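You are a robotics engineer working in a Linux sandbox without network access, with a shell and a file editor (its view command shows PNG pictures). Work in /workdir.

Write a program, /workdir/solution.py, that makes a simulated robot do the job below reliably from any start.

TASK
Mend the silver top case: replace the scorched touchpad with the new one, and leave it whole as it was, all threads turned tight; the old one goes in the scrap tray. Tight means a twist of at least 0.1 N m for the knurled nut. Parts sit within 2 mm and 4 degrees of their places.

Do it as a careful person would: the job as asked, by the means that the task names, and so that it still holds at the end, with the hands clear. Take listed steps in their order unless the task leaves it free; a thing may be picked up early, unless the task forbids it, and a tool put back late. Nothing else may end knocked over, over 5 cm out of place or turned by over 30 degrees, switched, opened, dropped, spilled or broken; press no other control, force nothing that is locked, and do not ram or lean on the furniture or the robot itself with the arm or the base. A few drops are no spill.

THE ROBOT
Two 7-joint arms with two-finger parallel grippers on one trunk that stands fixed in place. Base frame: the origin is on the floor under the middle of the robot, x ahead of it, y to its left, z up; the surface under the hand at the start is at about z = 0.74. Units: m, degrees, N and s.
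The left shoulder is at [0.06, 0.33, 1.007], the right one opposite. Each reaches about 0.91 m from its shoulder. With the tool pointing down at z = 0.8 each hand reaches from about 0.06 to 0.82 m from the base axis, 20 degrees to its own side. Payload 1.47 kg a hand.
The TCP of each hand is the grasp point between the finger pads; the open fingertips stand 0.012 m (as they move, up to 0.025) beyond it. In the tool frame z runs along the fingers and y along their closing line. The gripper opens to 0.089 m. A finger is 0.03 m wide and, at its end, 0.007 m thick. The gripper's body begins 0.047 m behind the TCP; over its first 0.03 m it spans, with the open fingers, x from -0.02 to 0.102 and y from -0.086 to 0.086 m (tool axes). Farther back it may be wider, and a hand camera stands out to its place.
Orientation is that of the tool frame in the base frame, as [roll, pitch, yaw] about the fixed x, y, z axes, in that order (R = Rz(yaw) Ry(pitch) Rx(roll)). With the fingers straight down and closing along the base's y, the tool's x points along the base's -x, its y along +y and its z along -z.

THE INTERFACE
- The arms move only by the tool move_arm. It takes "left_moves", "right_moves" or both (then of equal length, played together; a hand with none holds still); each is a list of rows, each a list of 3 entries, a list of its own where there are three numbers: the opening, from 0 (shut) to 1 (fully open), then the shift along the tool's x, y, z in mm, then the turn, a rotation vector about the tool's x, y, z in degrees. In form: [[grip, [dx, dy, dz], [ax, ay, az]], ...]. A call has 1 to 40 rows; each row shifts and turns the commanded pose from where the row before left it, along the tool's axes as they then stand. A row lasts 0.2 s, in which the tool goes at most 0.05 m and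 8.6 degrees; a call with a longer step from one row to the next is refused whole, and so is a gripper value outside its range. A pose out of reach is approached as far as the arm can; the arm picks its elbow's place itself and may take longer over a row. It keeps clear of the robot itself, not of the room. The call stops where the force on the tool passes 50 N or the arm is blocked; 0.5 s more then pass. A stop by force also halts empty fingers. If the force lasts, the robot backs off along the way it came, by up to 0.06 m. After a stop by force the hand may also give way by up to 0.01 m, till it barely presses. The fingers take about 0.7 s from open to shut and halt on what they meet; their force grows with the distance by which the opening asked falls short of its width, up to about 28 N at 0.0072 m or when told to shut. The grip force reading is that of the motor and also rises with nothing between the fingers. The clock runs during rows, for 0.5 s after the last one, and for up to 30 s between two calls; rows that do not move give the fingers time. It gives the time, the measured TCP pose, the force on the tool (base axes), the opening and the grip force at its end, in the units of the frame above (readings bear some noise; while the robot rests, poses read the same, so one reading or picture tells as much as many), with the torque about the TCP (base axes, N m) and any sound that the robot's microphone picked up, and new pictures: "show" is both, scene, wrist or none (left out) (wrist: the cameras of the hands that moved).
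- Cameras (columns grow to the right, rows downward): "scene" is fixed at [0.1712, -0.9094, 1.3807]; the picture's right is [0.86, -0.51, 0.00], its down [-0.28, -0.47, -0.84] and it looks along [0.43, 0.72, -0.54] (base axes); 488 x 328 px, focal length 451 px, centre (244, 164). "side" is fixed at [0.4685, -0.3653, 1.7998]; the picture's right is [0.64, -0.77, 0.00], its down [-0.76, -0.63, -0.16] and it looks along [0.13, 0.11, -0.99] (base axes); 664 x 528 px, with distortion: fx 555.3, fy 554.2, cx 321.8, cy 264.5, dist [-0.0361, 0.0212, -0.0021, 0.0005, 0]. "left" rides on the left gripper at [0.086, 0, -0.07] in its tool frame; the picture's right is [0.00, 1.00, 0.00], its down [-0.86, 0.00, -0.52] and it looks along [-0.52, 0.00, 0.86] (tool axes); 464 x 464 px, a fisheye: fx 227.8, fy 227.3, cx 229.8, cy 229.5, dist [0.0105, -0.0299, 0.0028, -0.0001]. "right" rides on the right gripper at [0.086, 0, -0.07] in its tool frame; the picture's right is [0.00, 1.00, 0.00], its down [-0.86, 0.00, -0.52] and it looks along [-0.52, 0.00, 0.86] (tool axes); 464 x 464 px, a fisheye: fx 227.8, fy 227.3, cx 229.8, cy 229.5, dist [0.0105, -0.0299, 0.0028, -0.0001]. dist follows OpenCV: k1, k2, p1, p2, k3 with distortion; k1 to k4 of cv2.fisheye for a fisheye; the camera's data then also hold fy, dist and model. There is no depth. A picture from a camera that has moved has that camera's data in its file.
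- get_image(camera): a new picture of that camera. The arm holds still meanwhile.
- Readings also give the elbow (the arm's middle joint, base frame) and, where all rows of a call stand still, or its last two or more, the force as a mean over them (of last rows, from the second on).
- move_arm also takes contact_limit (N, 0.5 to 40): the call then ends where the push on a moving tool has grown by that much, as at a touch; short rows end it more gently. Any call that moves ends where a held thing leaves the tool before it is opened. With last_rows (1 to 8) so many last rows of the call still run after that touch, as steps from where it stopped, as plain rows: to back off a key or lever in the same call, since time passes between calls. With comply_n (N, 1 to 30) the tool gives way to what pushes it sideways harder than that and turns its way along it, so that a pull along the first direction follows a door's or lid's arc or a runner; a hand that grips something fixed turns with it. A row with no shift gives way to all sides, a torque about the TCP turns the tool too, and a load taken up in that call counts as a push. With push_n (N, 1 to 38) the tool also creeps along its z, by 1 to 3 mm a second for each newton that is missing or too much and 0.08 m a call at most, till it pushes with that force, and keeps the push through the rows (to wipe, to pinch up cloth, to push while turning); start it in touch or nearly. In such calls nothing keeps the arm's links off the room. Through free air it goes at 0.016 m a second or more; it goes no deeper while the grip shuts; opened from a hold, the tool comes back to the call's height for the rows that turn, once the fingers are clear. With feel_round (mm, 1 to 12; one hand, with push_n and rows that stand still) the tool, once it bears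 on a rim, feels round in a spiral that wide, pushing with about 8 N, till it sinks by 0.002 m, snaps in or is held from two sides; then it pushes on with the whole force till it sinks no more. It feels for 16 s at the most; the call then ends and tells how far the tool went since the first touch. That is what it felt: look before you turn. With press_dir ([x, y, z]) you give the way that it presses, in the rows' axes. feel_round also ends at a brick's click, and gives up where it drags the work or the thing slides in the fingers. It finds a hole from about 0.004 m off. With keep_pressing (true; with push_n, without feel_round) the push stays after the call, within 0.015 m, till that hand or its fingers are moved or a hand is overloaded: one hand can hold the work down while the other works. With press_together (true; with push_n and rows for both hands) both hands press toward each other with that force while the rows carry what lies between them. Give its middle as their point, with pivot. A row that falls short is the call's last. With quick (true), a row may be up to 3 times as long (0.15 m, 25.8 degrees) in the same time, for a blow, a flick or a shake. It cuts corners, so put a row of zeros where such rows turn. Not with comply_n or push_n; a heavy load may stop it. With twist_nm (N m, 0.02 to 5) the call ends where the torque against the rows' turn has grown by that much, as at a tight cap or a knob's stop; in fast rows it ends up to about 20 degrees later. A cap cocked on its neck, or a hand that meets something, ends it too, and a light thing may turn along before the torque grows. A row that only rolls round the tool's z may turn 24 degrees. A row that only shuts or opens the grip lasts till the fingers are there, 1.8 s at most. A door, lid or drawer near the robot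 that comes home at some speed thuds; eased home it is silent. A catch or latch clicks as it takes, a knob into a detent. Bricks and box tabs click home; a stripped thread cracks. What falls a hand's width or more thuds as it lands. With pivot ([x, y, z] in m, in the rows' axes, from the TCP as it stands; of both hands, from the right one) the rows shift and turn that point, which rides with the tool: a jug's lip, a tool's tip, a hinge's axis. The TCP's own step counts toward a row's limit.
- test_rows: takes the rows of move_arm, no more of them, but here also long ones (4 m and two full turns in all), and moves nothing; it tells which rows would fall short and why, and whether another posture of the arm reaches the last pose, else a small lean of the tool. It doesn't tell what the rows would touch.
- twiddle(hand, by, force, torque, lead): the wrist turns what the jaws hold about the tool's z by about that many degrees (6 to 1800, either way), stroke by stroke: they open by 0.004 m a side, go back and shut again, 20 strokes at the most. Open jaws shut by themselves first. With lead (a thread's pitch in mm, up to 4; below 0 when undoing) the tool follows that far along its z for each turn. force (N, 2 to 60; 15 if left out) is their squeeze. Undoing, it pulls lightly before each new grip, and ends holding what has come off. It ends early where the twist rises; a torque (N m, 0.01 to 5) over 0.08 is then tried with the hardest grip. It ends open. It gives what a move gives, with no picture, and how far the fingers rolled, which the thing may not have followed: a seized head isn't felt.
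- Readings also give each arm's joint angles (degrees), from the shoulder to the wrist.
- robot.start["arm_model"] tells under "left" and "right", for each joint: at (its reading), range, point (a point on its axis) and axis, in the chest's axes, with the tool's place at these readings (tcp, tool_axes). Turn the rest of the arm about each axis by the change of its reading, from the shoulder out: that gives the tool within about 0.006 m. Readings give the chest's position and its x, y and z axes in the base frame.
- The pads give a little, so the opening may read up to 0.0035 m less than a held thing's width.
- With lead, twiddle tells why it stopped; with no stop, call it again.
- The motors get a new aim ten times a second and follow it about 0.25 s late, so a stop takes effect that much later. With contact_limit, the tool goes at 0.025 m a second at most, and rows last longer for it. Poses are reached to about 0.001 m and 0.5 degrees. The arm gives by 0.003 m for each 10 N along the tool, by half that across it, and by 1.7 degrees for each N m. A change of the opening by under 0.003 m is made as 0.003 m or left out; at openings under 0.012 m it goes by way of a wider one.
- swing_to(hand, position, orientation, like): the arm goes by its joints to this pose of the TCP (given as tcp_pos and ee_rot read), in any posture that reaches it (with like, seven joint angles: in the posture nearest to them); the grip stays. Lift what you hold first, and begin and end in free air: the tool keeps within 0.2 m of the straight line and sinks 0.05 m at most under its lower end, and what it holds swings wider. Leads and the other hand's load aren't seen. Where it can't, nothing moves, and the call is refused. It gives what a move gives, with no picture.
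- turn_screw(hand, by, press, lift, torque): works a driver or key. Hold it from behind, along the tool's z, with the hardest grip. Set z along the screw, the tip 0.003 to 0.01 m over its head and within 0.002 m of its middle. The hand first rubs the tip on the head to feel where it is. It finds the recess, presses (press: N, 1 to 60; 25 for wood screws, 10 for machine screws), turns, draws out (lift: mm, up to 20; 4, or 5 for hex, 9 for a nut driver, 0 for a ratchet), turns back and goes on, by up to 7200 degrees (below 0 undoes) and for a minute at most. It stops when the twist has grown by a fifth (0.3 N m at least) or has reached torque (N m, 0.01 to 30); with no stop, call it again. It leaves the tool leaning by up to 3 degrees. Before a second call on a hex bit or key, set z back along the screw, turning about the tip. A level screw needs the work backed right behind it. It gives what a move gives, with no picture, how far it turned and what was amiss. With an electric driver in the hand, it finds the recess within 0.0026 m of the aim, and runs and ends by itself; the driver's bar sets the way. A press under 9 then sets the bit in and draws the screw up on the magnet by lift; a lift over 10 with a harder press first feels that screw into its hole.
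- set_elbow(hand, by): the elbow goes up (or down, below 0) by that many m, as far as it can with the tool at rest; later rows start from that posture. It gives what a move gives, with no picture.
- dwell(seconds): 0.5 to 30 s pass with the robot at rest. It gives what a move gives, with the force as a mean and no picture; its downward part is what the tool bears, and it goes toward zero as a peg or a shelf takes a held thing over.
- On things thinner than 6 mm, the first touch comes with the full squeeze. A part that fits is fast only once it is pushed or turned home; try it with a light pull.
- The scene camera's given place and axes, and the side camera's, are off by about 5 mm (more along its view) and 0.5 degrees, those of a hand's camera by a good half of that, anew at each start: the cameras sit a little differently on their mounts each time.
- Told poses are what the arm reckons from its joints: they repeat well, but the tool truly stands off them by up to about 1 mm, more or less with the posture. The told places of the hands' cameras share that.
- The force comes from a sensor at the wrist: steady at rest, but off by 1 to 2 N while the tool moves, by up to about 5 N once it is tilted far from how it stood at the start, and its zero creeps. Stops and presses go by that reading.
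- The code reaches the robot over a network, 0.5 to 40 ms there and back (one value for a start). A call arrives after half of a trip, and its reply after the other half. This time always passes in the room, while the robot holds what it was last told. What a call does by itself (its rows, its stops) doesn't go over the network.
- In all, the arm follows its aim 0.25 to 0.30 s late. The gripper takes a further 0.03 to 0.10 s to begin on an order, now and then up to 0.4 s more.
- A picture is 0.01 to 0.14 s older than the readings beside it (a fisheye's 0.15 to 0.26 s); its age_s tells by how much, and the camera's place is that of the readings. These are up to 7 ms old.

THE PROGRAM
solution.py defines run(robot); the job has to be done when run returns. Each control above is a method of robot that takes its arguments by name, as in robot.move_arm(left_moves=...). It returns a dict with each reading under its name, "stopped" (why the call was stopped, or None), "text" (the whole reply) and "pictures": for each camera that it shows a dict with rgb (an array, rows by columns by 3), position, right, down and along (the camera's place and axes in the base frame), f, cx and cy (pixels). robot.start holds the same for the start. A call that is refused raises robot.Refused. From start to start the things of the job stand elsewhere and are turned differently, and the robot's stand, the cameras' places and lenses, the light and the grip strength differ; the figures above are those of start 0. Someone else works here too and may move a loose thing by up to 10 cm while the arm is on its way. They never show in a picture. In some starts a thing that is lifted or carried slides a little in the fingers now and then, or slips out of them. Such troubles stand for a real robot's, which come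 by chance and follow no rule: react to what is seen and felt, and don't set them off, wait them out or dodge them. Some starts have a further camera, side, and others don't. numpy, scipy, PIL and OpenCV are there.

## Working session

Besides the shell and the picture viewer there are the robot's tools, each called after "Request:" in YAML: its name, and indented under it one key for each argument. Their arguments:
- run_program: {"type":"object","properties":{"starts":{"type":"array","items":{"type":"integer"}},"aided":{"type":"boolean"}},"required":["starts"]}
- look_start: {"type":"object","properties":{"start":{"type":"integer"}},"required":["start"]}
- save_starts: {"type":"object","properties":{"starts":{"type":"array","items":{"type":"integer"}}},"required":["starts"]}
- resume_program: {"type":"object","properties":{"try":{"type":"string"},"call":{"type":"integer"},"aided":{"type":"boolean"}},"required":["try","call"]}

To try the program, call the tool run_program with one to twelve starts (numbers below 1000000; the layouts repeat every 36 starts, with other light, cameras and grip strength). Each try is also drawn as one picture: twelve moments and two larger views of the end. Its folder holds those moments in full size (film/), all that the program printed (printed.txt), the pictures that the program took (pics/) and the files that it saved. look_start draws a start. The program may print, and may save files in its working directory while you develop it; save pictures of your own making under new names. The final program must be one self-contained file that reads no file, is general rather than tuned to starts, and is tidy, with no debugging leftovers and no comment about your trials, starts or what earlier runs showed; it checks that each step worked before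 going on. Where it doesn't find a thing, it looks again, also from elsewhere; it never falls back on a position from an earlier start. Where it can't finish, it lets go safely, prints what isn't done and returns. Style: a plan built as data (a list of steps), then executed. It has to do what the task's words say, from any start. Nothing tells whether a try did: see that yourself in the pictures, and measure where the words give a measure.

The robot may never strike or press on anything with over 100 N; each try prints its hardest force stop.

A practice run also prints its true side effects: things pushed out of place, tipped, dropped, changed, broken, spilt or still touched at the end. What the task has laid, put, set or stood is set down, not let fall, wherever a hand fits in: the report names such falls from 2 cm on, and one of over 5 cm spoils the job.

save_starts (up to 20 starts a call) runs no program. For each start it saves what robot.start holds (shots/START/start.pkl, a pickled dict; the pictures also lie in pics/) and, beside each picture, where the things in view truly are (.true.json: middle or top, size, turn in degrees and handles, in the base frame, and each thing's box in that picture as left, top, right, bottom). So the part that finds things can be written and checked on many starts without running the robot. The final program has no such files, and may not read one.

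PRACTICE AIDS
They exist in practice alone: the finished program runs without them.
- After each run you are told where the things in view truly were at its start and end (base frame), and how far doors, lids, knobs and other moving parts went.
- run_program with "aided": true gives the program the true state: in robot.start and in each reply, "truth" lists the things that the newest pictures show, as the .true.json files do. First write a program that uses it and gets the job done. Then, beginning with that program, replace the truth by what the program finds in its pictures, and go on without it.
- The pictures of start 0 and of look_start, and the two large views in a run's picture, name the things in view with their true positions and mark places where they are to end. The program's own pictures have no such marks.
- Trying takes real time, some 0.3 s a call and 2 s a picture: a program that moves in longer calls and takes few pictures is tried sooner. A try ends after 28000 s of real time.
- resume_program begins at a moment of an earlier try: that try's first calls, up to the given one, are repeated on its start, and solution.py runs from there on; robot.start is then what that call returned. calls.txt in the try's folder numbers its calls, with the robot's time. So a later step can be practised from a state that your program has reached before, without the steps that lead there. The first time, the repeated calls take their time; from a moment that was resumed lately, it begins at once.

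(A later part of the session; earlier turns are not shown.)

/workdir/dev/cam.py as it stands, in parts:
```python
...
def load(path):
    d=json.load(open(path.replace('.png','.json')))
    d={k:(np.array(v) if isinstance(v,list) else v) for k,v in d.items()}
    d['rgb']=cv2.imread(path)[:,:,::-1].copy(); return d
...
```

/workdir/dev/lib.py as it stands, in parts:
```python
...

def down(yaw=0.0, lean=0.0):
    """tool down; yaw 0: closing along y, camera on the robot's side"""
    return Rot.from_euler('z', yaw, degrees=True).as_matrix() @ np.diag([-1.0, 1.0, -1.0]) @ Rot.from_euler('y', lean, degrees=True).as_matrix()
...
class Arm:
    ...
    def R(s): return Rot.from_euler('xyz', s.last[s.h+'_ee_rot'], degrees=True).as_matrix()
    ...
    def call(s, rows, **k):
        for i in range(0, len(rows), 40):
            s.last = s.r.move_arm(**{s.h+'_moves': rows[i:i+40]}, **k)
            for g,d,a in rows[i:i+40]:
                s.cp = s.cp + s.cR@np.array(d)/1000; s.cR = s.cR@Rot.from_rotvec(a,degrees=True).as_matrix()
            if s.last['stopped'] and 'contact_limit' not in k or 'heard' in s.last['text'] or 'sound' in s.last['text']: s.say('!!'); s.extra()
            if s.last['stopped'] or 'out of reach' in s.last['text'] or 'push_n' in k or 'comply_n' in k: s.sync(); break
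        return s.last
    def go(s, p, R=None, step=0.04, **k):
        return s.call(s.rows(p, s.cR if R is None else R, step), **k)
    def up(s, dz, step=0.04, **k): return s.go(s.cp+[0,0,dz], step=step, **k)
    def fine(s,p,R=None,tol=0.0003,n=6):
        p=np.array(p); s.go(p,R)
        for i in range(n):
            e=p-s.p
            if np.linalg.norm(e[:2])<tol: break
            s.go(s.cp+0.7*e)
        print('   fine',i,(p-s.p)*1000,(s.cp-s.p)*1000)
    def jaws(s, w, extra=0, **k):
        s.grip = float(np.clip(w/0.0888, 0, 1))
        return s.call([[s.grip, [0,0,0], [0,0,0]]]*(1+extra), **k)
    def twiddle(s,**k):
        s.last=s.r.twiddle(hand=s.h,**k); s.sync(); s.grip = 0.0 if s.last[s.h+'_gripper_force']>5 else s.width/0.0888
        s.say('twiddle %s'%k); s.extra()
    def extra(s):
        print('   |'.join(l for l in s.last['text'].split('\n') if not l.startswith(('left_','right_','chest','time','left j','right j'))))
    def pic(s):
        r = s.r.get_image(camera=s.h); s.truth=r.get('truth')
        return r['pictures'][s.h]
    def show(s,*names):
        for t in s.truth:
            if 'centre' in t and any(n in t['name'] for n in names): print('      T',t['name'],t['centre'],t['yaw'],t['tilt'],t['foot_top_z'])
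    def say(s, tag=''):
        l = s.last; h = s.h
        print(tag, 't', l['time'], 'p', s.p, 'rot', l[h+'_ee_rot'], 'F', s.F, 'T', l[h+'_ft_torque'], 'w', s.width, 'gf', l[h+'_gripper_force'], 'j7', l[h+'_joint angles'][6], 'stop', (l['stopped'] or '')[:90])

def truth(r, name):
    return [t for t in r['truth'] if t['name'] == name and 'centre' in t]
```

Request:
resume_program:
  try: "008_start0"
  call: 130
  aided: true

```text
start 0: the program ran to its end; ended at 502 s after 7 calls; force stops 0; side effects: none; picture: runs/009_start0/film.png
truly, at the start (base frame, m): new touchpad middle [0.668, -0.532, 0.746], turned 76.0 degrees; touchpad bracket middle [0.504, -0.25, 0.756], turned -90.0 degrees; knurled nut middle [0.504, -0.18, 0.758], turned -90.0 degrees; knurled nut middle [0.504, -0.32, 0.758], turned -90.0 degrees; scorched touchpad middle [0.52, -0.25, 0.753], turned -90.0 degrees; scrap tray top [0.64, 0.06, 0.744], turned -90.0 degrees; scrap tray middle [0.64, 0.06, 0.752], turned -90.0 degrees; silver top case middle [0.59, -0.25, 0.752], turned -90.0 degrees; pink foam rest middle [0.515, -0.525, 0.745], turned -90.0 degrees
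truly, at the end (base frame, m): new touchpad middle [0.648, -0.503, 0.746], turned 61.0 degrees; touchpad bracket middle [0.354, -0.252, 0.745], turned -90.0 degrees; knurled nut middle [0.41, -0.181, 0.745], turned -91.0 degrees; knurled nut middle [0.41, -0.319, 0.745], turned -95.0 degrees; scorched touchpad middle [0.635, 0.05, 0.75], turned -90.0 degrees; scrap tray top [0.64, 0.06, 0.744], turned -90.0 degrees; silver top case middle [0.591, -0.25, 0.752], turned -90.0 degrees; pink foam rest middle [0.515, -0.525, 0.745], turned -90.0 degrees; scrap tray middle [0.64, 0.06, 0.752], turned -90.0 degrees; touchpad leaflet middle [0.865, -0.322, 0.873], turned -89.0 degrees
   fine 2 [-0.4 -0.6  0. ] [ 0.58 -0.46 -0.21]
touch (0, 0) t 501.7 p [ 0.5324 -0.2499  0.7724] rot [179.8, 0.0, -89.9] F [0.2 0.1 0.7] T [-0.02, 0.02, 0.01] w 0.0 gf 23.0 j7 56.5 stop 
      T new touchpad [0.648, -0.503, 0.746] 61.0 0 [0.74, 0.752]
      T silver top case [0.591, -0.25, 0.752] -90.0 0 [0.744, 0.759]
```

```bash
cd /workdir; cat $(ls -d runs/* | tail -1)/printed.txt | cut -c1-120 | head -22
```

```text
   fine 2 [-0.4 -0.6  0. ] [ 0.58 -0.46 -0.21]
touch (0, 0) t 501.7 p [ 0.5324 -0.2499  0.7724] rot [179.8, 0.0, -89.9] F [0.2 0.1 0.7] T [-0.02, 0.02, 0.01] w 0.0 gf 
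      T new touchpad [0.648, -0.503, 0.746] 61.0 0 [0.74, 0.752]
      T silver top case [0.591, -0.25, 0.752] -90.0 0 [0.744, 0.759]
```

```bash
cd /workdir; cat > solution.py <<'EOF'
import sys; sys.path.insert(0,'/workdir/dev')
from lib import *
def run(robot):
    A = Arm(robot,'right'); L = Arm(robot,'left'); L.go([0.35,0.25,1.05])
    t=truth(robot.start,'new touchpad')[0]
    out=[]
    held=False
    for i in range(14):
        if not held:
            a=np.radians(t['yaw']+90); c=np.array(t['centre'])+[0.011*np.cos(a),0.011*np.sin(a),0.0252]
            y=(t['yaw']+10)%180-190; y0=y
            A.go(np.r_[A.cp[:2],0.85]); A.go(c+[0,0,0.06],down(-90)); A.go(c+[0,0,0.06],down(y)); A.jaws(0.03)
            A.go(c+[0,0,0.012]); A.go(c,contact_limit=4); A.jaws(0,2); A.up(0.045); held=True
            out.append('grab')
        A.go([[0.40,-0.2,0.815],[0.40,-0.42,0.815]][i%2],down([-150,-60][i%2]))
        A.pic(); t=[t for t in A.truth if t['name']=='new touchpad'][0]
        if A.width<0.01: out.append('DROP@%.0f'%A.last['time']); held=False
        else: out.append(str(np.round(A.R.T@(np.array(t['centre'])-A.p)*1000).astype(int))+'%d/%d'%((t['yaw']-A.yaw+90)%180-90,t['tilt']))
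    print(' '.join(out))
EOF
```

```text
(no output)
```

Request:
run_program:
  starts: [0,3,4,7,8,9,15,17]
  aided: true

```text
start 0: the program ran to its end; ended at 101 s after 85 calls; force stops 0; side effects: tp pad is still touched; picture: runs/010_start0/film.png
truly, at the start (base frame, m): new touchpad middle [0.668, -0.532, 0.746], turned 76.0 degrees; touchpad bracket middle [0.504, -0.25, 0.756], turned -90.0 degrees; knurled nut middle [0.504, -0.18, 0.758], turned -90.0 degrees; knurled nut middle [0.504, -0.32, 0.758], turned -90.0 degrees; scorched touchpad middle [0.52, -0.25, 0.753], turned -90.0 degrees; scrap tray top [0.64, 0.06, 0.744], turned -90.0 degrees; scrap tray middle [0.64, 0.06, 0.752], turned -90.0 degrees; silver top case middle [0.59, -0.25, 0.752], turned -90.0 degrees; pink foam rest middle [0.515, -0.525, 0.745], turned -90.0 degrees
truly, at the end (base frame, m): new touchpad middle [0.409, -0.415, 0.789], turned 120.0 degrees; touchpad bracket middle [0.504, -0.25, 0.756], turned -90.0 degrees; knurled nut middle [0.504, -0.18, 0.758], turned -90.0 degrees; knurled nut middle [0.504, -0.32, 0.758], turned -90.0 degrees; scorched touchpad middle [0.52, -0.25, 0.753], turned -90.0 degrees; scrap tray top [0.64, 0.06, 0.744], turned -90.0 degrees; pink foam rest middle [0.515, -0.525, 0.745], turned -90.0 degrees; silver top case middle [0.59, -0.25, 0.752], turned -90.0 degrees
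!! t 16.0 p [ 0.5044 -0.3334  0.8156] rot [-180.0, 0.1, 48.6] F [0.2 0.1 0.3] T [-0.02, 0.02, 0.01] w 0.0 gf 23.1 j7 -35.6 stop stopped in row 7 (right hand): the held thing left the tool; the commanded pose is now the
stopped in row 7 (right hand): the held thing left the tool; the commanded pose is now the measured one
!! t 29.9 p [ 0.3995 -0.2542  0.815 ] rot [179.7, 0.4, 52.3] F [ 0.  -0.5  0. ] T [0.05, -0.01, 0.01] w 0.0 gf 22.8 j7 -72.4 stop stopped in row 10 (right hand): the held thing left the tool; the commanded pose is now th
stopped in row 10 (right hand): the held thing left the tool; the commanded pose is now the measured one
!! t 39.9 p [ 0.3995 -0.2981  0.8164] rot [179.9, 0.1, 68.3] F [ 0.2 -0.1  0.4] T [0.03, 0.02, 0.01] w 0.0 gf 23.4 j7 -89.2 stop stopped in row 1 (right hand): the held thing left the tool; the commanded pose is now the
stopped in row 1 (right hand): the held thing left the tool; the commanded pose is now the measured one
!! t 51.6 p [ 0.3997 -0.3102  0.815 ] rot [-179.9, -0.1, 75.0] F [-0.1 -0.4  0.4] T [0.05, -0.01, 0.01] w 0.0 gf 22.7 j7 -95.2 stop stopped in row 7 (right hand): the held thing left the tool; the commanded pose is now the
stopped in row 7 (right hand): the held thing left the tool; the commanded pose is now the measured one
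!! t 67.9 p [ 0.3999 -0.1999  0.815 ] rot [-180.0, -0.1, 30.0] F [0.1 0.  0.4] T [0.0, 0.02, 0.01] w 0.0 gf 22.4 j7 -41.7 stop stopped in row 12 (right hand): the held thing left the tool; the commanded pose is now th
stopped in row 12 (right hand): the held thing left the tool; the commanded pose is now the measured one
!! t 81.1 p [ 0.4007 -0.3892  0.8149] rot [179.9, -0.3, 106.5] F [0.  0.1 0.3] T [-0.01, 0.01, 0.0] w 0.0 gf 22.8 j7 -129.9 stop stopped in row 11 (right hand): the held thing left the tool; the commanded pose is now th
stopped in row 11 (right hand): the held thing left the tool; the commanded pose is now the measured one
grab DROP@16 grab [ 0 11 24]0/2 DROP@30 grab DROP@40 grab [ 0 11 25]0/0 DROP@52 grab [ 1 11 25]0/0 [ 0 11 25]0/0 DROP@68 grab DROP@81 grab [ 1 11 26]0/0 [ 0 11 26]0/0 [ 0 11 26]0/0 [ 0 11 25]0/0

start 3: the program ran to its end; ended at 37 s after 45 calls; force stops 0; side effects: tp pad is still touched; picture: runs/010_start3/film.png
truly, at the start (base frame, m): new touchpad middle [0.469, -0.606, 0.746], turned 35.0 degrees; touchpad bracket middle [0.554, -0.3, 0.756], turned -90.0 degrees; knurled nut middle [0.554, -0.23, 0.758], turned -90.0 degrees; knurled nut middle [0.554, -0.37, 0.758], turned -90.0 degrees; scorched touchpad middle [0.57, -0.3, 0.753], turned -90.0 degrees; scrap tray top [0.69, 0.01, 0.744], turned -90.0 degrees; pink foam rest middle [0.565, -0.575, 0.745], turned -90.0 degrees; scrap tray middle [0.69, 0.01, 0.752], turned -90.0 degrees; silver top case middle [0.64, -0.3, 0.752], turned -90.0 degrees
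truly, at the end (base frame, m): new touchpad middle [0.409, -0.427, 0.79], turned 53.0 degrees; touchpad bracket middle [0.554, -0.3, 0.756], turned -90.0 degrees; knurled nut middle [0.554, -0.23, 0.758], turned -90.0 degrees; knurled nut middle [0.554, -0.37, 0.758], turned -90.0 degrees; scorched touchpad middle [0.57, -0.3, 0.753], turned -90.0 degrees; scrap tray top [0.69, 0.01, 0.744], turned -90.0 degrees; pink foam rest middle [0.565, -0.575, 0.745], turned -90.0 degrees; silver top case middle [0.64, -0.3, 0.752], turned -90.0 degrees
grab DROP@17 grab [-11   4  25]-68/1 [-11   4  24]-67/1 [-11   4  24]-67/1 [-11   4  25]-68/1 [-11   4  25]-67/1 [-11   4  24]-67/1 [-11   4  25]-67/1 [-11   4  24]-68/1 [-11   4  25]-67/1 [-11   4  25]-68/1 [-11   4  25]-67/1 [-10   4  25]-67/1 [-11   4  25]-67/1

start 4: the program ran to its end; ended at 147 s after 141 calls; force stops 0; side effects: none; picture: runs/010_start4/film.png
truly, at the start (base frame, m): new touchpad middle [0.491, -0.52, 0.746], turned -108.0 degrees; touchpad bracket middle [0.604, -0.3, 0.756], turned -90.0 degrees; knurled nut middle [0.604, -0.23, 0.758], turned -90.0 degrees; knurled nut middle [0.604, -0.37, 0.758], turned -90.0 degrees; scorched touchpad middle [0.62, -0.3, 0.753], turned -90.0 degrees; scrap tray top [0.74, 0.01, 0.744], turned -90.0 degrees; scrap tray middle [0.74, 0.01, 0.752], turned -90.0 degrees; silver top case middle [0.69, -0.3, 0.752], turned -90.0 degrees; pink foam rest middle [0.615, -0.575, 0.745], turned -90.0 degrees
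truly, at the end (base frame, m): new touchpad middle [0.491, -0.52, 0.746], turned -108.0 degrees; touchpad bracket middle [0.604, -0.3, 0.756], turned -90.0 degrees; knurled nut middle [0.604, -0.23, 0.758], turned -90.0 degrees; knurled nut middle [0.604, -0.37, 0.758], turned -90.0 degrees; scorched touchpad middle [0.62, -0.3, 0.753], turned -90.0 degrees; scrap tray top [0.74, 0.01, 0.744], turned -90.0 degrees; pink foam rest middle [0.615, -0.575, 0.745], turned -90.0 degrees; silver top case middle [0.69, -0.3, 0.752], turned -90.0 degrees
grab DROP@16 grab DROP@25 grab DROP@35 grab DROP@46 grab DROP@56 grab DROP@65 grab DROP@74 grab DROP@85 grab DROP@95 grab DROP@106 grab DROP@116 grab DROP@127 grab DROP@138 grab DROP@147

start 7: the program ran to its end; ended at 44 s after 53 calls; force stops 0; side effects: tp pad is still touched; picture: runs/010_start7/film.png
truly, at the start (base frame, m): new touchpad middle [0.421, -0.5, 0.746], turned -92.0 degrees; touchpad bracket middle [0.504, -0.25, 0.756], turned -90.0 degrees; knurled nut middle [0.504, -0.18, 0.758], turned -90.0 degrees; knurled nut middle [0.504, -0.32, 0.758], turned -90.0 degrees; scorched touchpad middle [0.52, -0.25, 0.753], turned -90.0 degrees; scrap tray top [0.64, 0.06, 0.744], turned -90.0 degrees; pink foam rest middle [0.515, -0.525, 0.745], turned -90.0 degrees; scrap tray middle [0.64, 0.06, 0.752], turned -90.0 degrees; silver top case middle [0.59, -0.25, 0.752], turned -90.0 degrees
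truly, at the end (base frame, m): new touchpad middle [0.391, -0.426, 0.79], turned -60.0 degrees; touchpad bracket middle [0.504, -0.25, 0.756], turned -90.0 degrees; knurled nut middle [0.504, -0.18, 0.758], turned -90.0 degrees; knurled nut middle [0.504, -0.32, 0.758], turned -90.0 degrees; scorched touchpad middle [0.52, -0.25, 0.753], turned -90.0 degrees; scrap tray top [0.64, 0.06, 0.744], turned -90.0 degrees; pink foam rest middle [0.515, -0.525, 0.745], turned -90.0 degrees; silver top case middle [0.59, -0.25, 0.752], turned -90.0 degrees
!! t 25.2 p [ 0.3986 -0.421   0.8152] rot [-179.9, 0.3, 119.9] F [-0.4  0.  -0.2] T [0.0, -0.03, 0.0] w 0.0 gf 23.1 j7 170.0 stop stopped in row 4 (right hand): the held thing left the tool; the commanded pose is now the
stopped in row 4 (right hand): the held thing left the tool; the commanded pose is now the measured one
grab DROP@16 grab DROP@25 grab [ -1 -11  25]0/0 [ -1 -11  25]0/0 [ -2 -11  25]0/1 [ -1 -11  25]0/0 [ -1 -11  25]0/0 [ -1 -11  24]0/1 [ -1 -11  25]0/1 [ -1 -10  25]0/0 [ -1 -11  25]0/0 [ -1 -11  25]0/1 [ -1 -11  25]0/0 [ -1 -11  25]0/0

start 8: the program ran to its end; ended at 28 s after 37 calls; force stops 0; side effects: tp pad is still touched; picture: runs/010_start8/film.png
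truly, at the start (base frame, m): new touchpad middle [0.495, -0.626, 0.746], turned -5.0 degrees; touchpad bracket middle [0.604, -0.35, 0.756], turned -90.0 degrees; knurled nut middle [0.604, -0.28, 0.758], turned -90.0 degrees; knurled nut middle [0.604, -0.42, 0.758], turned -90.0 degrees; scorched touchpad middle [0.62, -0.35, 0.753], turned -90.0 degrees; scrap tray top [0.74, -0.04, 0.744], turned -90.0 degrees; pink foam rest middle [0.615, -0.625, 0.745], turned -90.0 degrees; silver top case middle [0.69, -0.35, 0.752], turned -90.0 degrees
truly, at the end (base frame, m): new touchpad middle [0.403, -0.431, 0.789], turned 9.0 degrees; touchpad bracket middle [0.604, -0.35, 0.756], turned -90.0 degrees; knurled nut middle [0.604, -0.28, 0.758], turned -90.0 degrees; knurled nut middle [0.604, -0.42, 0.758], turned -90.0 degrees; scorched touchpad middle [0.62, -0.35, 0.753], turned -90.0 degrees; scrap tray top [0.74, -0.04, 0.744], turned -90.0 degrees; pink foam rest middle [0.615, -0.625, 0.745], turned -90.0 degrees; silver top case middle [0.69, -0.35, 0.752], turned -90.0 degrees
grab [-10  -4  25]68/0 [-11  -3  25]69/0 [-11  -4  26]69/0 [-11  -3  26]68/0 [-11  -3  25]69/0 [-11  -4  25]68/1 [-11  -4  26]68/0 [-10  -4  26]68/0 [-11  -4  26]68/0 [-10  -4  26]68/0 [-11  -4  26]69/0 [-11  -3  26]69/0 [-11  -3  26]69/0 [-11  -4  26]69/0

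start 9: the program ran to its end; ended at 141 s after 141 calls; force stops 0; side effects: none; picture: runs/010_start9/film.png
truly, at the start (base frame, m): new touchpad middle [0.664, -0.645, 0.746], turned -85.0 degrees; touchpad bracket middle [0.504, -0.3, 0.756], turned -90.0 degrees; knurled nut middle [0.504, -0.23, 0.758], turned -90.0 degrees; knurled nut middle [0.504, -0.37, 0.758], turned -90.0 degrees; scorched touchpad middle [0.52, -0.3, 0.753], turned -90.0 degrees; scrap tray top [0.64, 0.01, 0.744], turned -90.0 degrees; scrap tray middle [0.64, 0.01, 0.752], turned -90.0 degrees; pink foam rest middle [0.515, -0.575, 0.745], turned -90.0 degrees; silver top case middle [0.59, -0.3, 0.752], turned -90.0 degrees
truly, at the end (base frame, m): new touchpad middle [0.664, -0.645, 0.746], turned -85.0 degrees; touchpad bracket middle [0.504, -0.3, 0.756], turned -90.0 degrees; knurled nut middle [0.504, -0.23, 0.758], turned -90.0 degrees; knurled nut middle [0.504, -0.37, 0.758], turned -90.0 degrees; scorched touchpad middle [0.52, -0.3, 0.753], turned -90.0 degrees; scrap tray top [0.64, 0.01, 0.744], turned -90.0 degrees; pink foam rest middle [0.515, -0.575, 0.745], turned -90.0 degrees; silver top case middle [0.59, -0.3, 0.752], turned -90.0 degrees
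grab DROP@14 grab DROP@24 grab DROP@34 grab DROP@44 grab DROP@54 grab DROP@64 grab DROP@74 grab DROP@83 grab DROP@92 grab DROP@101 grab DROP@110 grab DROP@120 grab DROP@132 grab DROP@141

start 15: the program ran to its end; ended at 25 s after 37 calls; force stops 0; side effects: tp pad is still touched; picture: runs/010_start15/film.png
truly, at the start (base frame, m): new touchpad middle [0.43, -0.476, 0.746], turned -44.0 degrees; touchpad bracket middle [0.604, -0.3, 0.756], turned -90.0 degrees; knurled nut middle [0.604, -0.23, 0.758], turned -90.0 degrees; knurled nut middle [0.604, -0.37, 0.758], turned -90.0 degrees; scorched touchpad middle [0.62, -0.3, 0.753], turned -90.0 degrees; scrap tray top [0.74, 0.01, 0.744], turned -90.0 degrees; pink foam rest middle [0.615, -0.575, 0.745], turned -90.0 degrees
truly, at the end (base frame, m): new touchpad middle [0.39, -0.427, 0.789], turned -60.0 degrees; touchpad bracket middle [0.604, -0.3, 0.756], turned -90.0 degrees; knurled nut middle [0.604, -0.23, 0.758], turned -90.0 degrees; knurled nut middle [0.604, -0.37, 0.758], turned -90.0 degrees; scorched touchpad middle [0.62, -0.3, 0.753], turned -90.0 degrees; scrap tray top [0.74, 0.01, 0.744], turned -90.0 degrees; pink foam rest middle [0.615, -0.575, 0.745], turned -90.0 degrees; silver top case middle [0.69, -0.3, 0.752], turned -90.0 degrees
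grab [ -1 -11  26]0/0 [  0 -12  26]0/0 [ -1 -11  26]0/0 [ -1 -12  26]0/0 [ -1 -11  26]0/0 [  0 -12  27]0/0 [ -1 -12  27]0/0 [ -1 -12  26]0/0 [ -1 -12  27]0/0 [  0 -12  26]0/0 [ -1 -11  26]0/0 [ -1 -12  26]0/0 [ -1 -11  26]0/0 [ -1 -12  26]0/0

start 17: the program ran to its end; ended at 142 s after 141 calls; force stops 0; side effects: none; picture: runs/010_start17/film.png
truly, at the start (base frame, m): new touchpad middle [0.629, -0.693, 0.746], turned -178.0 degrees; touchpad bracket middle [0.504, -0.3, 0.756], turned -90.0 degrees; knurled nut middle [0.504, -0.23, 0.758], turned -90.0 degrees; knurled nut middle [0.504, -0.37, 0.758], turned -90.0 degrees; scorched touchpad middle [0.52, -0.3, 0.753], turned -90.0 degrees; scrap tray top [0.64, 0.01, 0.744], turned -90.0 degrees; scrap tray middle [0.64, 0.01, 0.752], turned -90.0 degrees; pink foam rest middle [0.515, -0.575, 0.745], turned -90.0 degrees; silver top case middle [0.59, -0.3, 0.752], turned -90.0 degrees
truly, at the end (base frame, m): new touchpad middle [0.629, -0.693, 0.746], turned -178.0 degrees; touchpad bracket middle [0.504, -0.3, 0.756], turned -90.0 degrees; knurled nut middle [0.504, -0.23, 0.758], turned -90.0 degrees; knurled nut middle [0.504, -0.37, 0.758], turned -90.0 degrees; scorched touchpad middle [0.52, -0.3, 0.753], turned -90.0 degrees; scrap tray top [0.64, 0.01, 0.744], turned -90.0 degrees; pink foam rest middle [0.515, -0.575, 0.745], turned -90.0 degrees; silver top case middle [0.59, -0.3, 0.752], turned -90.0 degrees; touchpad leaflet middle [0.829, -0.35, 0.873], turned -90.0 degrees
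grab DROP@16 grab DROP@25 grab DROP@34 grab DROP@44 grab DROP@54 grab DROP@65 grab DROP@74 grab DROP@84 grab DROP@94 grab DROP@104 grab DROP@113 grab DROP@122 grab DROP@133 grab DROP@142
```

```bash
cd /workdir; python3 - <<'EOF'
import pickle
print([ (s,pickle.load(open(f'shots/{s}/start.pkl','rb'))['right_joint angles'][6]) for s in range(36)])
for s in (0,1,4,7,9,17): d=pickle.load(open(f'shots/{s}/start.pkl','rb')); print(d['right_joint angles'],d['right_elbow'],d['right_ee_rot'])
s=open('dev/lib.py').read()
s=s.replace("    def up(s,","""    def to(s,p,yaw,**k):
        az=lambda q: np.degrees(np.arctan2(q[1]+0.33,q[0]-0.06))
        j=s.last[s.h+'_joint angles'][6]+1.2*(az(p)-az(s.p))
        y0=np.degrees(np.arctan2(-s.cR[1,0],-s.cR[0,0]))
        dy=j-((j-(yaw-y0)+180)%360-180)
        n=int(abs(dy)//120)+1; p0=s.cp.copy()
        for i in range(1,n+1):
            s.go(p0+(np.array(p)-p0)*i/n,down(y0+dy*i/n),**k)
            if s.last['stopped']: break
    def up(s,""")
s=s.replace("s.say('!!'); s.extra()","print('!!',s.last['time'],(s.last['stopped'] or '')[:60],[l for l in s.last['text'].split('\\n') if 'sound' in l or 'heard' in l],file=LOG,flush=True)")
s=s.replace("def down(","LOG=open('log.txt','w')\ndef down(",1)
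open('dev/lib.py','w').write(s)
EOF
cat > solution.py <<'EOF'
import sys; sys.path.insert(0,'/workdir/dev')
from lib import *
def run(robot):
    A = Arm(robot,'right'); L = Arm(robot,'left'); L.go([0.35,0.25,1.05])
    t=truth(robot.start,'new touchpad')[0]
    out=[]
    for mode in ['A','deep','B','still','slow']:
      held=False; out.append('\n'+mode)
      for i in range(10):
        if not held:
            a=np.radians(t['yaw']+90); c=np.array(t['centre'])+[0.011*np.cos(a),0.011*np.sin(a),0.0252]
            y=(t['yaw']+(90 if mode=='B' else 0)+50)%180-230
            A.go(np.r_[A.cp[:2],0.83]); A.to(c+[0,0,0.06],y); A.jaws(0.036)
            A.go(c+[0,0,0.012]); A.go(c-[0,0,0.004 if mode=='deep' else 0],contact_limit=2); A.jaws(0,2); A.up(0.04); held=True
            out.append('grab%.0f/%.0f'%(A.width*1000,A.last['right_gripper_force']))
        if mode=='still': A.last=robot.dwell(seconds=3)
        else: A.to([[0.40,-0.2,0.81],[0.40,-0.42,0.81]][i%2],[-150,-90][i%2],step=0.01 if mode=='slow' else 0.04)
        if A.width<0.01 or i==9:
            if A.width<0.01: out.append('DROP')
            else: A.go(np.r_[A.cp[:2],0.765],contact_limit=2); A.jaws(0.036); A.up(0.03)
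            held=False; A.pic(); t=[t for t in A.truth if t['name']=='new touchpad'][0]
        else: out.append('.')
    print(' '.join(out))
EOF
```

```text
[(0, -150.8), (1, 138.2), (2, 142.7), (3, 139.3), (4, 142.3), (5, 140.2), (6, 151.5), (7, 146.1), (8, 146.7), (9, 134.5), (10, 143.9), (11, 144.4), (12, 139.9), (13, 139.3), (14, 139.3), (15, 143.3), (16, 137.7), (17, 138.1), (18, 142.2), (19, 138.1), (20, 140.3), (21, 151.3), (22, 138.6), (23, 137.9), (24, 139.0), (25, 138.9), (26, 137.1), (27, 143.7), (28, 143.8), (29, 140.6), (30, 139.3), (31, 149.6), (32, 138.8), (33, 141.8), (34, 138.1), (35, 148.6)]
[58.8, -45.9, -38.8, 128.0, -26.7, 90.7, -150.8] [-0.006, -0.5022, 1.2401] [-180.0, 0.0, -179.9]
[-55.5, -45.0, 21.8, 141.2, 15.4, 81.9, 138.2] [-0.0221, -0.177, 1.2492] [180.0, 0.1, 179.9]
[-61.8, -34.5, 29.3, 123.6, 16.1, 87.4, 142.3] [0.022, -0.2051, 1.2741] [179.9, 0.0, -180.0]
[-66.0, -21.3, 37.1, 121.3, 13.0, 76.3, 146.1] [0.0621, -0.256, 1.295] [-180.0, 0.0, -180.0]
[-59.4, -59.3, 27.9, 149.3, 23.9, 87.1, 134.5] [-0.0351, -0.1209, 1.196] [179.8, 0.1, 179.9]
[-62.4, -28.6, 24.1, 121.5, 11.3, 85.0, 138.1] [0.0338, -0.2329, 1.2869] [-180.0, 0.0, -180.0]
```

Request:
run_program:
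  starts: [0,7,4]
  aided: true

```text
start 0: the program ran to its end; ended at 234 s after 135 calls; force stops 0; side effects: none; picture: runs/011_start0/film.png
truly, at the start (base frame, m): new touchpad middle [0.668, -0.532, 0.746], turned 76.0 degrees; touchpad bracket middle [0.504, -0.25, 0.756], turned -90.0 degrees; knurled nut middle [0.504, -0.18, 0.758], turned -90.0 degrees; knurled nut middle [0.504, -0.32, 0.758], turned -90.0 degrees; scorched touchpad middle [0.52, -0.25, 0.753], turned -90.0 degrees; scrap tray top [0.64, 0.06, 0.744], turned -90.0 degrees; scrap tray middle [0.64, 0.06, 0.752], turned -90.0 degrees; silver top case middle [0.59, -0.25, 0.752], turned -90.0 degrees; pink foam rest middle [0.515, -0.525, 0.745], turned -90.0 degrees
truly, at the end (base frame, m): new touchpad middle [0.39, -0.326, 0.746], turned -114.0 degrees; touchpad bracket middle [0.504, -0.25, 0.756], turned -90.0 degrees; knurled nut middle [0.504, -0.18, 0.758], turned -90.0 degrees; knurled nut middle [0.504, -0.32, 0.758], turned -90.0 degrees; scorched touchpad middle [0.52, -0.25, 0.753], turned -90.0 degrees; scrap tray top [0.64, 0.06, 0.744], turned -90.0 degrees; pink foam rest middle [0.515, -0.525, 0.745], turned -90.0 degrees; silver top case middle [0.59, -0.25, 0.752], turned -90.0 degrees

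A grab14/28 . . . . DROP grab14/28 . . . . 
deep grab14/28 . . . . . . . DROP grab14/28 . 
B grab24/28 . . . . . . . . . 
still grab14/28 . . . . . . . . . 
slow grab14/28 . . DROP grab14/28 . . . . DROP grab14/28 . DROP

start 7: the program ran to its end; ended at 264 s after 148 calls; force stops 0; side effects: none; picture: runs/011_start7/film.png
truly, at the start (base frame, m): new touchpad middle [0.421, -0.5, 0.746], turned -92.0 degrees; touchpad bracket middle [0.504, -0.25, 0.756], turned -90.0 degrees; knurled nut middle [0.504, -0.18, 0.758], turned -90.0 degrees; knurled nut middle [0.504, -0.32, 0.758], turned -90.0 degrees; scorched touchpad middle [0.52, -0.25, 0.753], turned -90.0 degrees; scrap tray top [0.64, 0.06, 0.744], turned -90.0 degrees; pink foam rest middle [0.515, -0.525, 0.745], turned -90.0 degrees; scrap tray middle [0.64, 0.06, 0.752], turned -90.0 degrees; silver top case middle [0.59, -0.25, 0.752], turned -90.0 degrees
truly, at the end (base frame, m): new touchpad middle [0.411, -0.419, 0.746], turned 90.0 degrees; touchpad bracket middle [0.504, -0.25, 0.756], turned -90.0 degrees; knurled nut middle [0.504, -0.18, 0.758], turned -90.0 degrees; knurled nut middle [0.504, -0.32, 0.758], turned -90.0 degrees; scorched touchpad middle [0.52, -0.25, 0.753], turned -90.0 degrees; scrap tray top [0.64, 0.06, 0.744], turned -90.0 degrees; pink foam rest middle [0.515, -0.525, 0.745], turned -90.0 degrees; silver top case middle [0.59, -0.25, 0.752], turned -90.0 degrees

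A grab14/28 . . . . . . . . . 
deep grab14/28 . . . . . . . DROP grab14/28 . 
B grab24/28 . . . DROP grab24/28 . DROP grab24/27 . . DROP grab24/28 
still grab14/28 . . . . . . . . . 
slow grab14/28 . . . . . . DROP grab14/28 . .

start 4: the program ran to its end; ended at 237 s after 108 calls; force stops 0; side effects: none; picture: runs/011_start4/film.png
truly, at the start (base frame, m): new touchpad middle [0.491, -0.52, 0.746], turned -108.0 degrees; touchpad bracket middle [0.604, -0.3, 0.756], turned -90.0 degrees; knurled nut middle [0.604, -0.23, 0.758], turned -90.0 degrees; knurled nut middle [0.604, -0.37, 0.758], turned -90.0 degrees; scorched touchpad middle [0.62, -0.3, 0.753], turned -90.0 degrees; scrap tray top [0.74, 0.01, 0.744], turned -90.0 degrees; scrap tray middle [0.74, 0.01, 0.752], turned -90.0 degrees; silver top case middle [0.69, -0.3, 0.752], turned -90.0 degrees; pink foam rest middle [0.615, -0.575, 0.745], turned -90.0 degrees
truly, at the end (base frame, m): new touchpad middle [0.411, -0.419, 0.746], turned 90.0 degrees; touchpad bracket middle [0.604, -0.3, 0.756], turned -90.0 degrees; knurled nut middle [0.604, -0.23, 0.758], turned -90.0 degrees; knurled nut middle [0.604, -0.37, 0.758], turned -90.0 degrees; scorched touchpad middle [0.62, -0.3, 0.753], turned -90.0 degrees; scrap tray top [0.74, 0.01, 0.744], turned -90.0 degrees; pink foam rest middle [0.615, -0.575, 0.745], turned -90.0 degrees; silver top case middle [0.69, -0.3, 0.752], turned -90.0 degrees

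A grab14/28 . . . . . . . . . 
deep grab14/28 . . . . . . . . . 
B grab24/28 . . . . . . . . . 
still grab14/28 . . . . . . . . . 
slow grab14/28 . . . . . . . . .
```

```bash
cd /workdir; python3 - <<'EOF'
s=open('dev/lib.py').read()
s=s.replace("LOG=open('log.txt','w')\n","import builtins\nLOG=open('log.txt','w')\ndef print(*a,**k): builtins.print(*a,file=LOG,flush=True)\n")
s=s.replace("(l['stopped'] or '')[:90]","(l['stopped'] or '')[:18] if 'as was asked' in (l['stopped'] or '') else (l['stopped'] or '')[:200]")
s=s.replace("'rot', l[h+'_ee_rot'], ","l[h+'_ee_rot'], ")
s=s.replace("def truth(","""def touch(A,d,lim=2,tag=''):
    A.go(A.cp+[0,0,-d],step=0.001,contact_limit=lim); A.say('touch '+tag)
def truth(""")
open('dev/lib.py','w').write(s)
EOF
cat > solution.py <<'EOF'
import sys; sys.path.insert(0,'/workdir/dev')
from lib import *
def run(robot):
    A = Arm(robot,'right'); L = Arm(robot,'left'); L.go([0.35,0.25,1.05])
    B=np.array(truth(robot.start,'touchpad bracket')[0]['centre'])*[1,1,0]
    A.to(B+[-0.05,-0.05,0.95],-90); A.pic()
    for off,y in [((0.04,0,0.79),0),((0,-0.04,0.79),-90),((-0.04,0,0.79),-180),((0,0.04,0.79),-270)]:
        A.to(B+off,y); A.say('cal'); A.pic()
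    for dy in (-0.07,0.07):
        n=B+[0,dy,0.781]
        A.to(n+[0,0,0.02],-90); A.jaws(0.028); A.pic()
        for i in range(6):
            A.go(n+[0,0,0.0008*i*2.5],down(A.yaw),contact_limit=5)
            A.twiddle(by=-1080,lead=-0.8,force=30)
            if A.last['right_gripper_force']>5: break
        A.up(0.004); A.pic(); A.show('nut')
        A.to(B+[-0.085,dy,0.795],-90); A.up(-0.018); touch(A,0.015); A.pic()
        A.jaws(0.03); A.up(0.03); A.pic(); A.show('nut')
    b=B+[0,-0.029,0.7542+0.0252]
    A.to(b+[0,0,0.02],-90); A.jaws(0.03); A.pic()
    A.go(b,contact_limit=3); A.say(); A.jaws(0,2); A.say('grip'); A.pic(); A.show('bracket','case')
    A.up(0.012,step=0.003); A.say('lift'); A.pic(); A.show('bracket')
    A.up(0.005); A.go(A.cp+[-0.14,0,0]); A.up(-0.022); touch(A,0.015); A.pic(); A.show('bracket')
    A.jaws(0.034); A.up(0.03); A.pic(); A.show('bracket')
    c=B+[0.027,0,0.7525+0.025]
    A.go(c+[0,0,0.02],down(-90)); A.jaws(0.024); A.pic()
    A.go(c,contact_limit=3); A.say(); A.jaws(0,2); A.say('grip'); A.pic(); A.show('scorched','case')
    A.up(0.03,step=0.01); A.pic(); A.show('scorched')
    A.go(B+[0.12,0.29,0.81],down(-45)@Rot.from_euler('x',0,degrees=True).as_matrix()); A.say(); A.extra()
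    R=Rot.from_rotvec(np.array([0.47,-0.88,0])*10,degrees=True).as_matrix()@down(-90)
    A.go(B+[0.136,0.31,0.81],R); A.say(); A.extra(); touch(A,0.04); A.pic(); A.show('scorched')
    A.jaws(0.03); A.up(0.04); A.pic(); A.show('scorched','tray')
    A.go(B+[0.03,0,0.80],down(-90)); A.pic()
    t=truth(robot.start,'new touchpad')[0]
    a=np.radians(t['yaw']+90); c=np.array(t['centre'])+[0.011*np.cos(a),0.011*np.sin(a),0.0252]
    A.to(c+[0,0,0.04],t['yaw']); A.pic(); A.go(c,contact_limit=3); A.jaws(0,2); A.pic(); A.up(0.03); A.pic()
    p0=B+[0.027,0,0.785]
    A.to(p0+[0,0,0.015],-90); A.pic(); A.show('new','case')
    for d in [(0,0),(1,0),(2,0),(3,0),(0,0),(-1,0),(-2,0),(-3,0),(0,0),(0,1),(0,2),(0,3),(0,0),(0,-1),(0,-2),(0,-3),(0,0)]:
        A.fine(p0+np.array([d[0],d[1],0])/1000,n=2); touch(A,0.012,3,str(d)); A.pic(); A.show('new','case'); 
        A.go(np.r_[A.cp[:2],0.785])
    touch(A,0.012,3)
    A.jaws(0.026); A.up(0.03); A.pic(); A.show('new','case')
EOF
```

```text
(no output)
```

Request:
run_program:
  starts: [4]
  aided: true

```text
start 4: the program ran to its end; ended at 557 s after 190 calls; force stops 0; side effects: none; picture: runs/012_start4/film.png
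truly, at the start (base frame, m): new touchpad middle [0.491, -0.52, 0.746], turned -108.0 degrees; touchpad bracket middle [0.604, -0.3, 0.756], turned -90.0 degrees; knurled nut middle [0.604, -0.23, 0.758], turned -90.0 degrees; knurled nut middle [0.604, -0.37, 0.758], turned -90.0 degrees; scorched touchpad middle [0.62, -0.3, 0.753], turned -90.0 degrees; scrap tray top [0.74, 0.01, 0.744], turned -90.0 degrees; scrap tray middle [0.74, 0.01, 0.752], turned -90.0 degrees; silver top case middle [0.69, -0.3, 0.752], turned -90.0 degrees; pink foam rest middle [0.615, -0.575, 0.745], turned -90.0 degrees
truly, at the end (base frame, m): new touchpad middle [0.62, -0.3, 0.753], turned -90.0 degrees; touchpad bracket middle [0.464, -0.301, 0.745], turned -90.0 degrees; knurled nut middle [0.519, -0.229, 0.745], turned -93.0 degrees; knurled nut middle [0.519, -0.37, 0.745], turned -90.0 degrees; scorched touchpad middle [0.735, 0.011, 0.75], turned -90.0 degrees; scrap tray top [0.74, 0.01, 0.744], turned -90.0 degrees; silver top case middle [0.69, -0.3, 0.752], turned -90.0 degrees; pink foam rest middle [0.615, -0.575, 0.745], turned -90.0 degrees; touchpad leaflet middle [0.952, -0.243, 0.873], turned -88.0 degrees; scrap tray middle [0.74, 0.01, 0.752], turned -90.0 degrees
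```

```bash
cd /workdir; D=$(ls -d runs/* | tail -1); ls $D; grep -v '^   fine\|^fingers' $D/log.txt | sed 's/ T \[[^]]*\]//; s/silver top//; s/touchpad//; s/knurled//' | tr -s ' ' | cut -c1-150 | awk '/^ T/{printf " %s", $0; next}{printf "\n%s",$0}' | sed 's/\[0.744, 0.759\]//'
```

```text
calls.txt
film
film.png
log.txt
pics
printed.txt
solution.py

cal t 14.5 p [ 0.6443 -0.3003 0.7896] [-179.7, 0.0, -179.8] F [-0.3 -0.1 -0.1] w 0.0888 gf 0.1 j7 -161.0 stop 
cal t 17.5 p [ 0.6035 -0.3408 0.7895] [-179.9, 0.0, 90.0] F [-0.4 0.3 -0.3] w 0.0888 gf 0.1 j7 -83.7 stop 
cal t 20.4 p [ 0.564 -0.3011 0.7895] [-179.9, -0.1, 0.0] F [-0.1 0.1 -0.3] w 0.0888 gf 0.0 j7 3.2 stop 
cal t 23.4 p [ 0.6035 -0.2607 0.7894] [180.0, -0.3, -90.0] F [-0.2 0. -0.2] w 0.0888 gf 0.0 j7 90.5 stop 
twiddle {'by': -1080, 'lead': -0.8, 'force': 30} t 105.9 p [ 0.6034 -0.3699 0.7855] [179.8, 0.5, -169.6] F [-0.2 0.4 -0.1] w 0.028 gf 0.0 j7 -175.6 st
twiddle {'by': -1080, 'lead': -0.8, 'force': 30} t 178.4 p [ 0.6029 -0.3695 0.7869] [180.0, -0.1, -169.7] F [-0.1 0.1 -0.3] w 0.028 gf 0.0 j7 -174.9 s
twiddle {'by': -1080, 'lead': -0.8, 'force': 30} t 209.5 p [ 0.604 -0.3701 0.7904] [-179.9, -0.2, -169.9] F [-0.1 -0.1 -0.5] w 0.018 gf 28.1 j7 -173.0  T nut [0.604, -0.23, 0.758] -90.0 0 [0.753, 0.764]  T nut [0.604, -0.37, 0.772] 10.0 0 [0.766, 0.777]
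touch t 217.2 p [ 0.5194 -0.3697 0.7684] [-179.9, -0.1, 90.2] F [-0.2 0. 0.2] w 0.018 gf 27.4 j7 -83.4 stop stopped in row 12   T nut [0.604, -0.23, 0.758] -90.0 0 [0.753, 0.764]  T nut [0.519, -0.37, 0.745] -90.0 0 [0.74, 0.751]
twiddle {'by': -1080, 'lead': -0.8, 'force': 30} t 286.6 p [ 0.603 -0.2295 0.7836] [180.0, 0.8, -159.6] F [-0.2 -0.2 -0.2] w 0.028 gf 0.0 j7 -167.6 st
twiddle {'by': -1080, 'lead': -0.8, 'force': 30} t 359.6 p [ 0.6032 -0.2302 0.7857] [-179.5, 0.5, -159.7] F [-0.4 -0.1 -0.4] w 0.028 gf 0.1 j7 -168.4 
twiddle {'by': -1080, 'lead': -0.8, 'force': 30} t 403.4 p [ 0.6032 -0.23 0.7915] [-179.7, 0.2, -159.7] F [-0.2 0. -0.5] w 0.018 gf 27.4 j7 -169.3 sto  T nut [0.603, -0.231, 0.772] 17.0 0 [0.766, 0.777]  T nut [0.519, -0.37, 0.745] -90.0 0 [0.74, 0.751]
touch t 411.1 p [ 0.5193 -0.2299 0.7687] [179.9, 0.1, 90.1] F [ 0. 0. -0.3] w 0.018 gf 27.6 j7 -66.8 stop stopped in row 11   T nut [0.519, -0.229, 0.745] -93.0 0 [0.74, 0.751]  T nut [0.519, -0.37, 0.745] -90.0 0 [0.74, 0.751]
 t 416.7 p [ 0.6042 -0.3289 0.7793] [-179.9, 0.0, 89.9] F [ 0.1 0.2 -0.3] w 0.03 gf 0.0 j7 -79.9 stop 
grip t 418.0 p [ 0.6041 -0.3289 0.7794] [-179.9, 0.1, 89.9] F [-0.6 0.3 0.3] w 0.022 gf 27.8 j7 -79.8 stop   T bracket [0.604, -0.301, 0.756] -90.0 0 [0.751, 0.761]  T case [0.689, -0.3, 0.752] -90.0 0 
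lift t 419.6 p [ 0.604 -0.3286 0.7911] [-179.9, 0.0, 89.9] F [-0.2 -0.1 -0.8] w 0.022 gf 27.6 j7 -80.3 stop   T bracket [0.604, -0.301, 0.768] -90.0 0 [0.762, 0.773]
touch t 424.9 p [ 0.4635 -0.3293 0.7688] [-179.9, 0.1, 89.9] F [-0.2 0.1 -0.3] w 0.022 gf 27.6 j7 -82.9 stop stopped in row 9 (  T bracket [0.464, -0.301, 0.745] -90.0 0 [0.74, 0.751]  T bracket [0.464, -0.301, 0.745] -90.0 0 [0.74, 0.75]
 t 430.9 p [ 0.6314 -0.2999 0.7776] [179.9, -0.2, 90.0] F [-0.3 -0.1 -0.2] w 0.024 gf 0.1 j7 -76.9 stop 
grip t 432.3 p [ 0.6314 -0.2999 0.7777] [179.9, -0.2, 90.0] F [-0.6 -0.2 0. ] w 0.014 gf 27.9 j7 -76.9 stop   T scorched [0.621, -0.3, 0.753] -90.0 0 [0.747, 0.759]  T case [0.69, -0.3, 0.752] -90.0 0   T scorched [0.62, -0.3, 0.783] -90.0 0 [0.777, 0.789]
 t 436.3 p [ 0.7173 -0.0286 0.811 ] [179.7, -0.3, 132.1] F [-0.2 0. -0.4] w 0.014 gf 27.9 j7 -103.8 stop 
right hand out of reach, approached as far as the arm can: row 8 (row 8: the arm is stretched; short by 0.02 m and 3.0 degrees)
 t 438.1 p [0.7395 0.0106 0.8102] [171.1, -4.4, 90.6] F [-0.1 -0.1 -0.7] w 0.014 gf 28.1 j7 -58.8 stop 

touch t 444.5 p [0.7413 0.0092 0.7839] [171.3, -4.3, 90.7] F [-0.4 0.1 0.4] w 0.014 gf 28.0 j7 -59.1 stop stopped in row 29   T scorched [0.734, 0.011, 0.758] -89.0 10 [0.744, 0.772]  T scorched [0.735, 0.011, 0.75] -90.0 0 [0.744, 0.756]  T scrap tray [0.74, 0.01, 0.752] -90.0 0 [0.74, 0.764]  T new [0.619, -0.301, 0.776] -90.0 0 [0.77, 0.782]  T case [0.69, -0.3, 0.752] -90.0 0 
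touch (0, 0) t 463.0 p [ 0.6314 -0.2995 0.7759] [179.7, -0.2, 89.8] F [0. 0.4 0.6] w 0.014 gf 28.3 j7 -78.1 stop stopped in row 12   T new [0.62, -0.3, 0.753] -90.0 0 [0.747, 0.759]  T case [0.69, -0.3, 0.752] -90.0 0 
touch (1, 0) t 468.9 p [ 0.6317 -0.2998 0.7779] [179.8, -0.3, 89.8] F [-0.4 0.5 -0.5] w 0.014 gf 28.0 j7 -78.3 stop stopped in row 11   T new [0.621, -0.3, 0.755] -90.0 0 [0.749, 0.761]  T case [0.69, -0.3, 0.752] -90.0 0 
touch (2, 0) t 474.7 p [ 0.6332 -0.2997 0.7791] [179.8, -0.2, 89.8] F [-0.1 0.5 0.2] w 0.014 gf 28.2 j7 -78.2 stop stopped in row 11   T new [0.623, -0.3, 0.756] -90.0 0 [0.75, 0.762]  T case [0.69, -0.3, 0.752] -90.0 0 
touch (3, 0) t 480.5 p [ 0.6348 -0.3003 0.7793] [179.8, -0.2, 89.8] F [-0.4 0.2 -0.2] w 0.014 gf 28.3 j7 -78.2 stop stopped in row 11   T new [0.624, -0.301, 0.756] -90.0 0 [0.75, 0.762]  T case [0.69, -0.3, 0.752] -90.0 0 
touch (0, 0) t 487.0 p [ 0.6316 -0.2996 0.7759] [179.8, -0.2, 89.8] F [-0.2 0.1 -0.1] w 0.014 gf 28.0 j7 -78.1 stop stopped in row 13   T new [0.621, -0.3, 0.753] -90.0 0 [0.747, 0.759]  T case [0.69, -0.3, 0.752] -90.0 0 
touch (-1, 0) t 491.1 p [ 0.6298 -0.3 0.779 ] [179.8, -0.2, 89.8] F [-0.3 0.1 0.3] w 0.014 gf 27.9 j7 -78.2 stop stopped in row 10   T new [0.619, -0.301, 0.756] -90.0 0 [0.75, 0.762]  T case [0.69, -0.3, 0.752] -90.0 0 
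touch (-2, 0) t 496.7 p [ 0.6294 -0.3002 0.7789] [179.8, -0.2, 89.8] F [-0.4 0.3 -0.2] w 0.014 gf 28.3 j7 -78.2 stop stopped in row 10   T new [0.619, -0.301, 0.756] -90.0 0 [0.75, 0.762]  T case [0.69, -0.3, 0.752] -90.0 0 
touch (-3, 0) t 502.5 p [ 0.628 -0.3004 0.7789] [179.9, -0.2, 89.8] F [-0.2 0. -0.2] w 0.014 gf 28.1 j7 -78.2 stop stopped in row 11   T new [0.617, -0.301, 0.756] -90.0 0 [0.75, 0.762]  T case [0.69, -0.3, 0.752] -90.0 0 
touch (0, 0) t 508.7 p [ 0.6312 -0.2997 0.7758] [179.8, -0.2, 89.8] F [-0.5 0.5 -0.1] w 0.014 gf 27.9 j7 -78.1 stop stopped in row 13   T new [0.621, -0.3, 0.753] -90.0 0 [0.747, 0.759]  T case [0.69, -0.3, 0.752] -90.0 0 
touch (0, 1) t 515.1 p [ 0.6313 -0.2995 0.776 ] [179.8, -0.2, 89.8] F [-0.3 0.2 -0.4] w 0.014 gf 28.5 j7 -78.0 stop stopped in row 13   T new [0.621, -0.3, 0.753] -90.0 0 [0.747, 0.759]  T case [0.69, -0.3, 0.752] -90.0 0 
touch (0, 2) t 520.9 p [ 0.6313 -0.2977 0.779 ] [179.8, -0.3, 89.8] F [-0.1 0.1 -0.3] w 0.014 gf 27.9 j7 -78.0 stop stopped in row 11   T new [0.621, -0.298, 0.756] -90.0 0 [0.75, 0.762]  T case [0.69, -0.3, 0.752] -90.0 0 
touch (0, 3) t 526.4 p [ 0.6316 -0.297 0.779 ] [179.8, -0.3, 89.8] F [-0.3 0.1 -0.6] w 0.014 gf 28.3 j7 -77.9 stop stopped in row 9 (  T new [0.621, -0.298, 0.756] -90.0 0 [0.75, 0.762]  T case [0.69, -0.3, 0.752] -90.0 0 
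touch (0, 0) t 532.6 p [ 0.6309 -0.2999 0.776 ] [179.8, -0.2, 89.8] F [-0.4 0. -0.4] w 0.014 gf 28.1 j7 -78.1 stop stopped in row 12   T new [0.62, -0.3, 0.753] -90.0 0 [0.747, 0.759]  T case [0.69, -0.3, 0.752] -90.0 0 
touch (0, -1) t 536.7 p [ 0.6311 -0.3008 0.7788] [179.7, -0.1, 89.7] F [-0.1 0.5 -0.5] w 0.014 gf 27.7 j7 -78.0 stop stopped in row 10   T new [0.62, -0.301, 0.756] -90.0 0 [0.75, 0.762]  T case [0.69, -0.3, 0.752] -90.0 0 
touch (0, -2) t 540.9 p [ 0.6309 -0.3022 0.7788] [179.7, 0.0, 89.7] F [0.1 0.1 0.1] w 0.014 gf 27.8 j7 -78.1 stop stopped in row 10   T new [0.62, -0.303, 0.756] -90.0 0 [0.75, 0.762]  T case [0.69, -0.3, 0.752] -90.0 0 
touch (0, -3) t 546.8 p [ 0.6306 -0.3038 0.7788] [179.7, 0.0, 89.7] F [-0.3 0. 0.2] w 0.014 gf 28.1 j7 -78.3 stop stopped in row 11   T new [0.62, -0.304, 0.756] -90.0 0 [0.75, 0.762]  T case [0.69, -0.3, 0.752] -90.0 0 
touch (0, 0) t 551.7 p [ 0.6311 -0.2997 0.776 ] [179.7, -0.2, 89.7] F [-0.4 0.1 0.2] w 0.014 gf 28.0 j7 -77.9 stop stopped in row 13   T new [0.62, -0.3, 0.753] -90.0 0 [0.747, 0.759]  T case [0.69, -0.3, 0.752] -90.0 0 
touch t 555.7 p [ 0.6311 -0.2997 0.776 ] [179.7, -0.2, 89.7] F [-0.7 -0.1 -0.1] w 0.014 gf 27.8 j7 -77.9 stop stopped in row 13   T new [0.62, -0.3, 0.753] -90.0 0 [0.747, 0.759]  T case [0.69, -0.3, 0.752] -90.0 0 
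```

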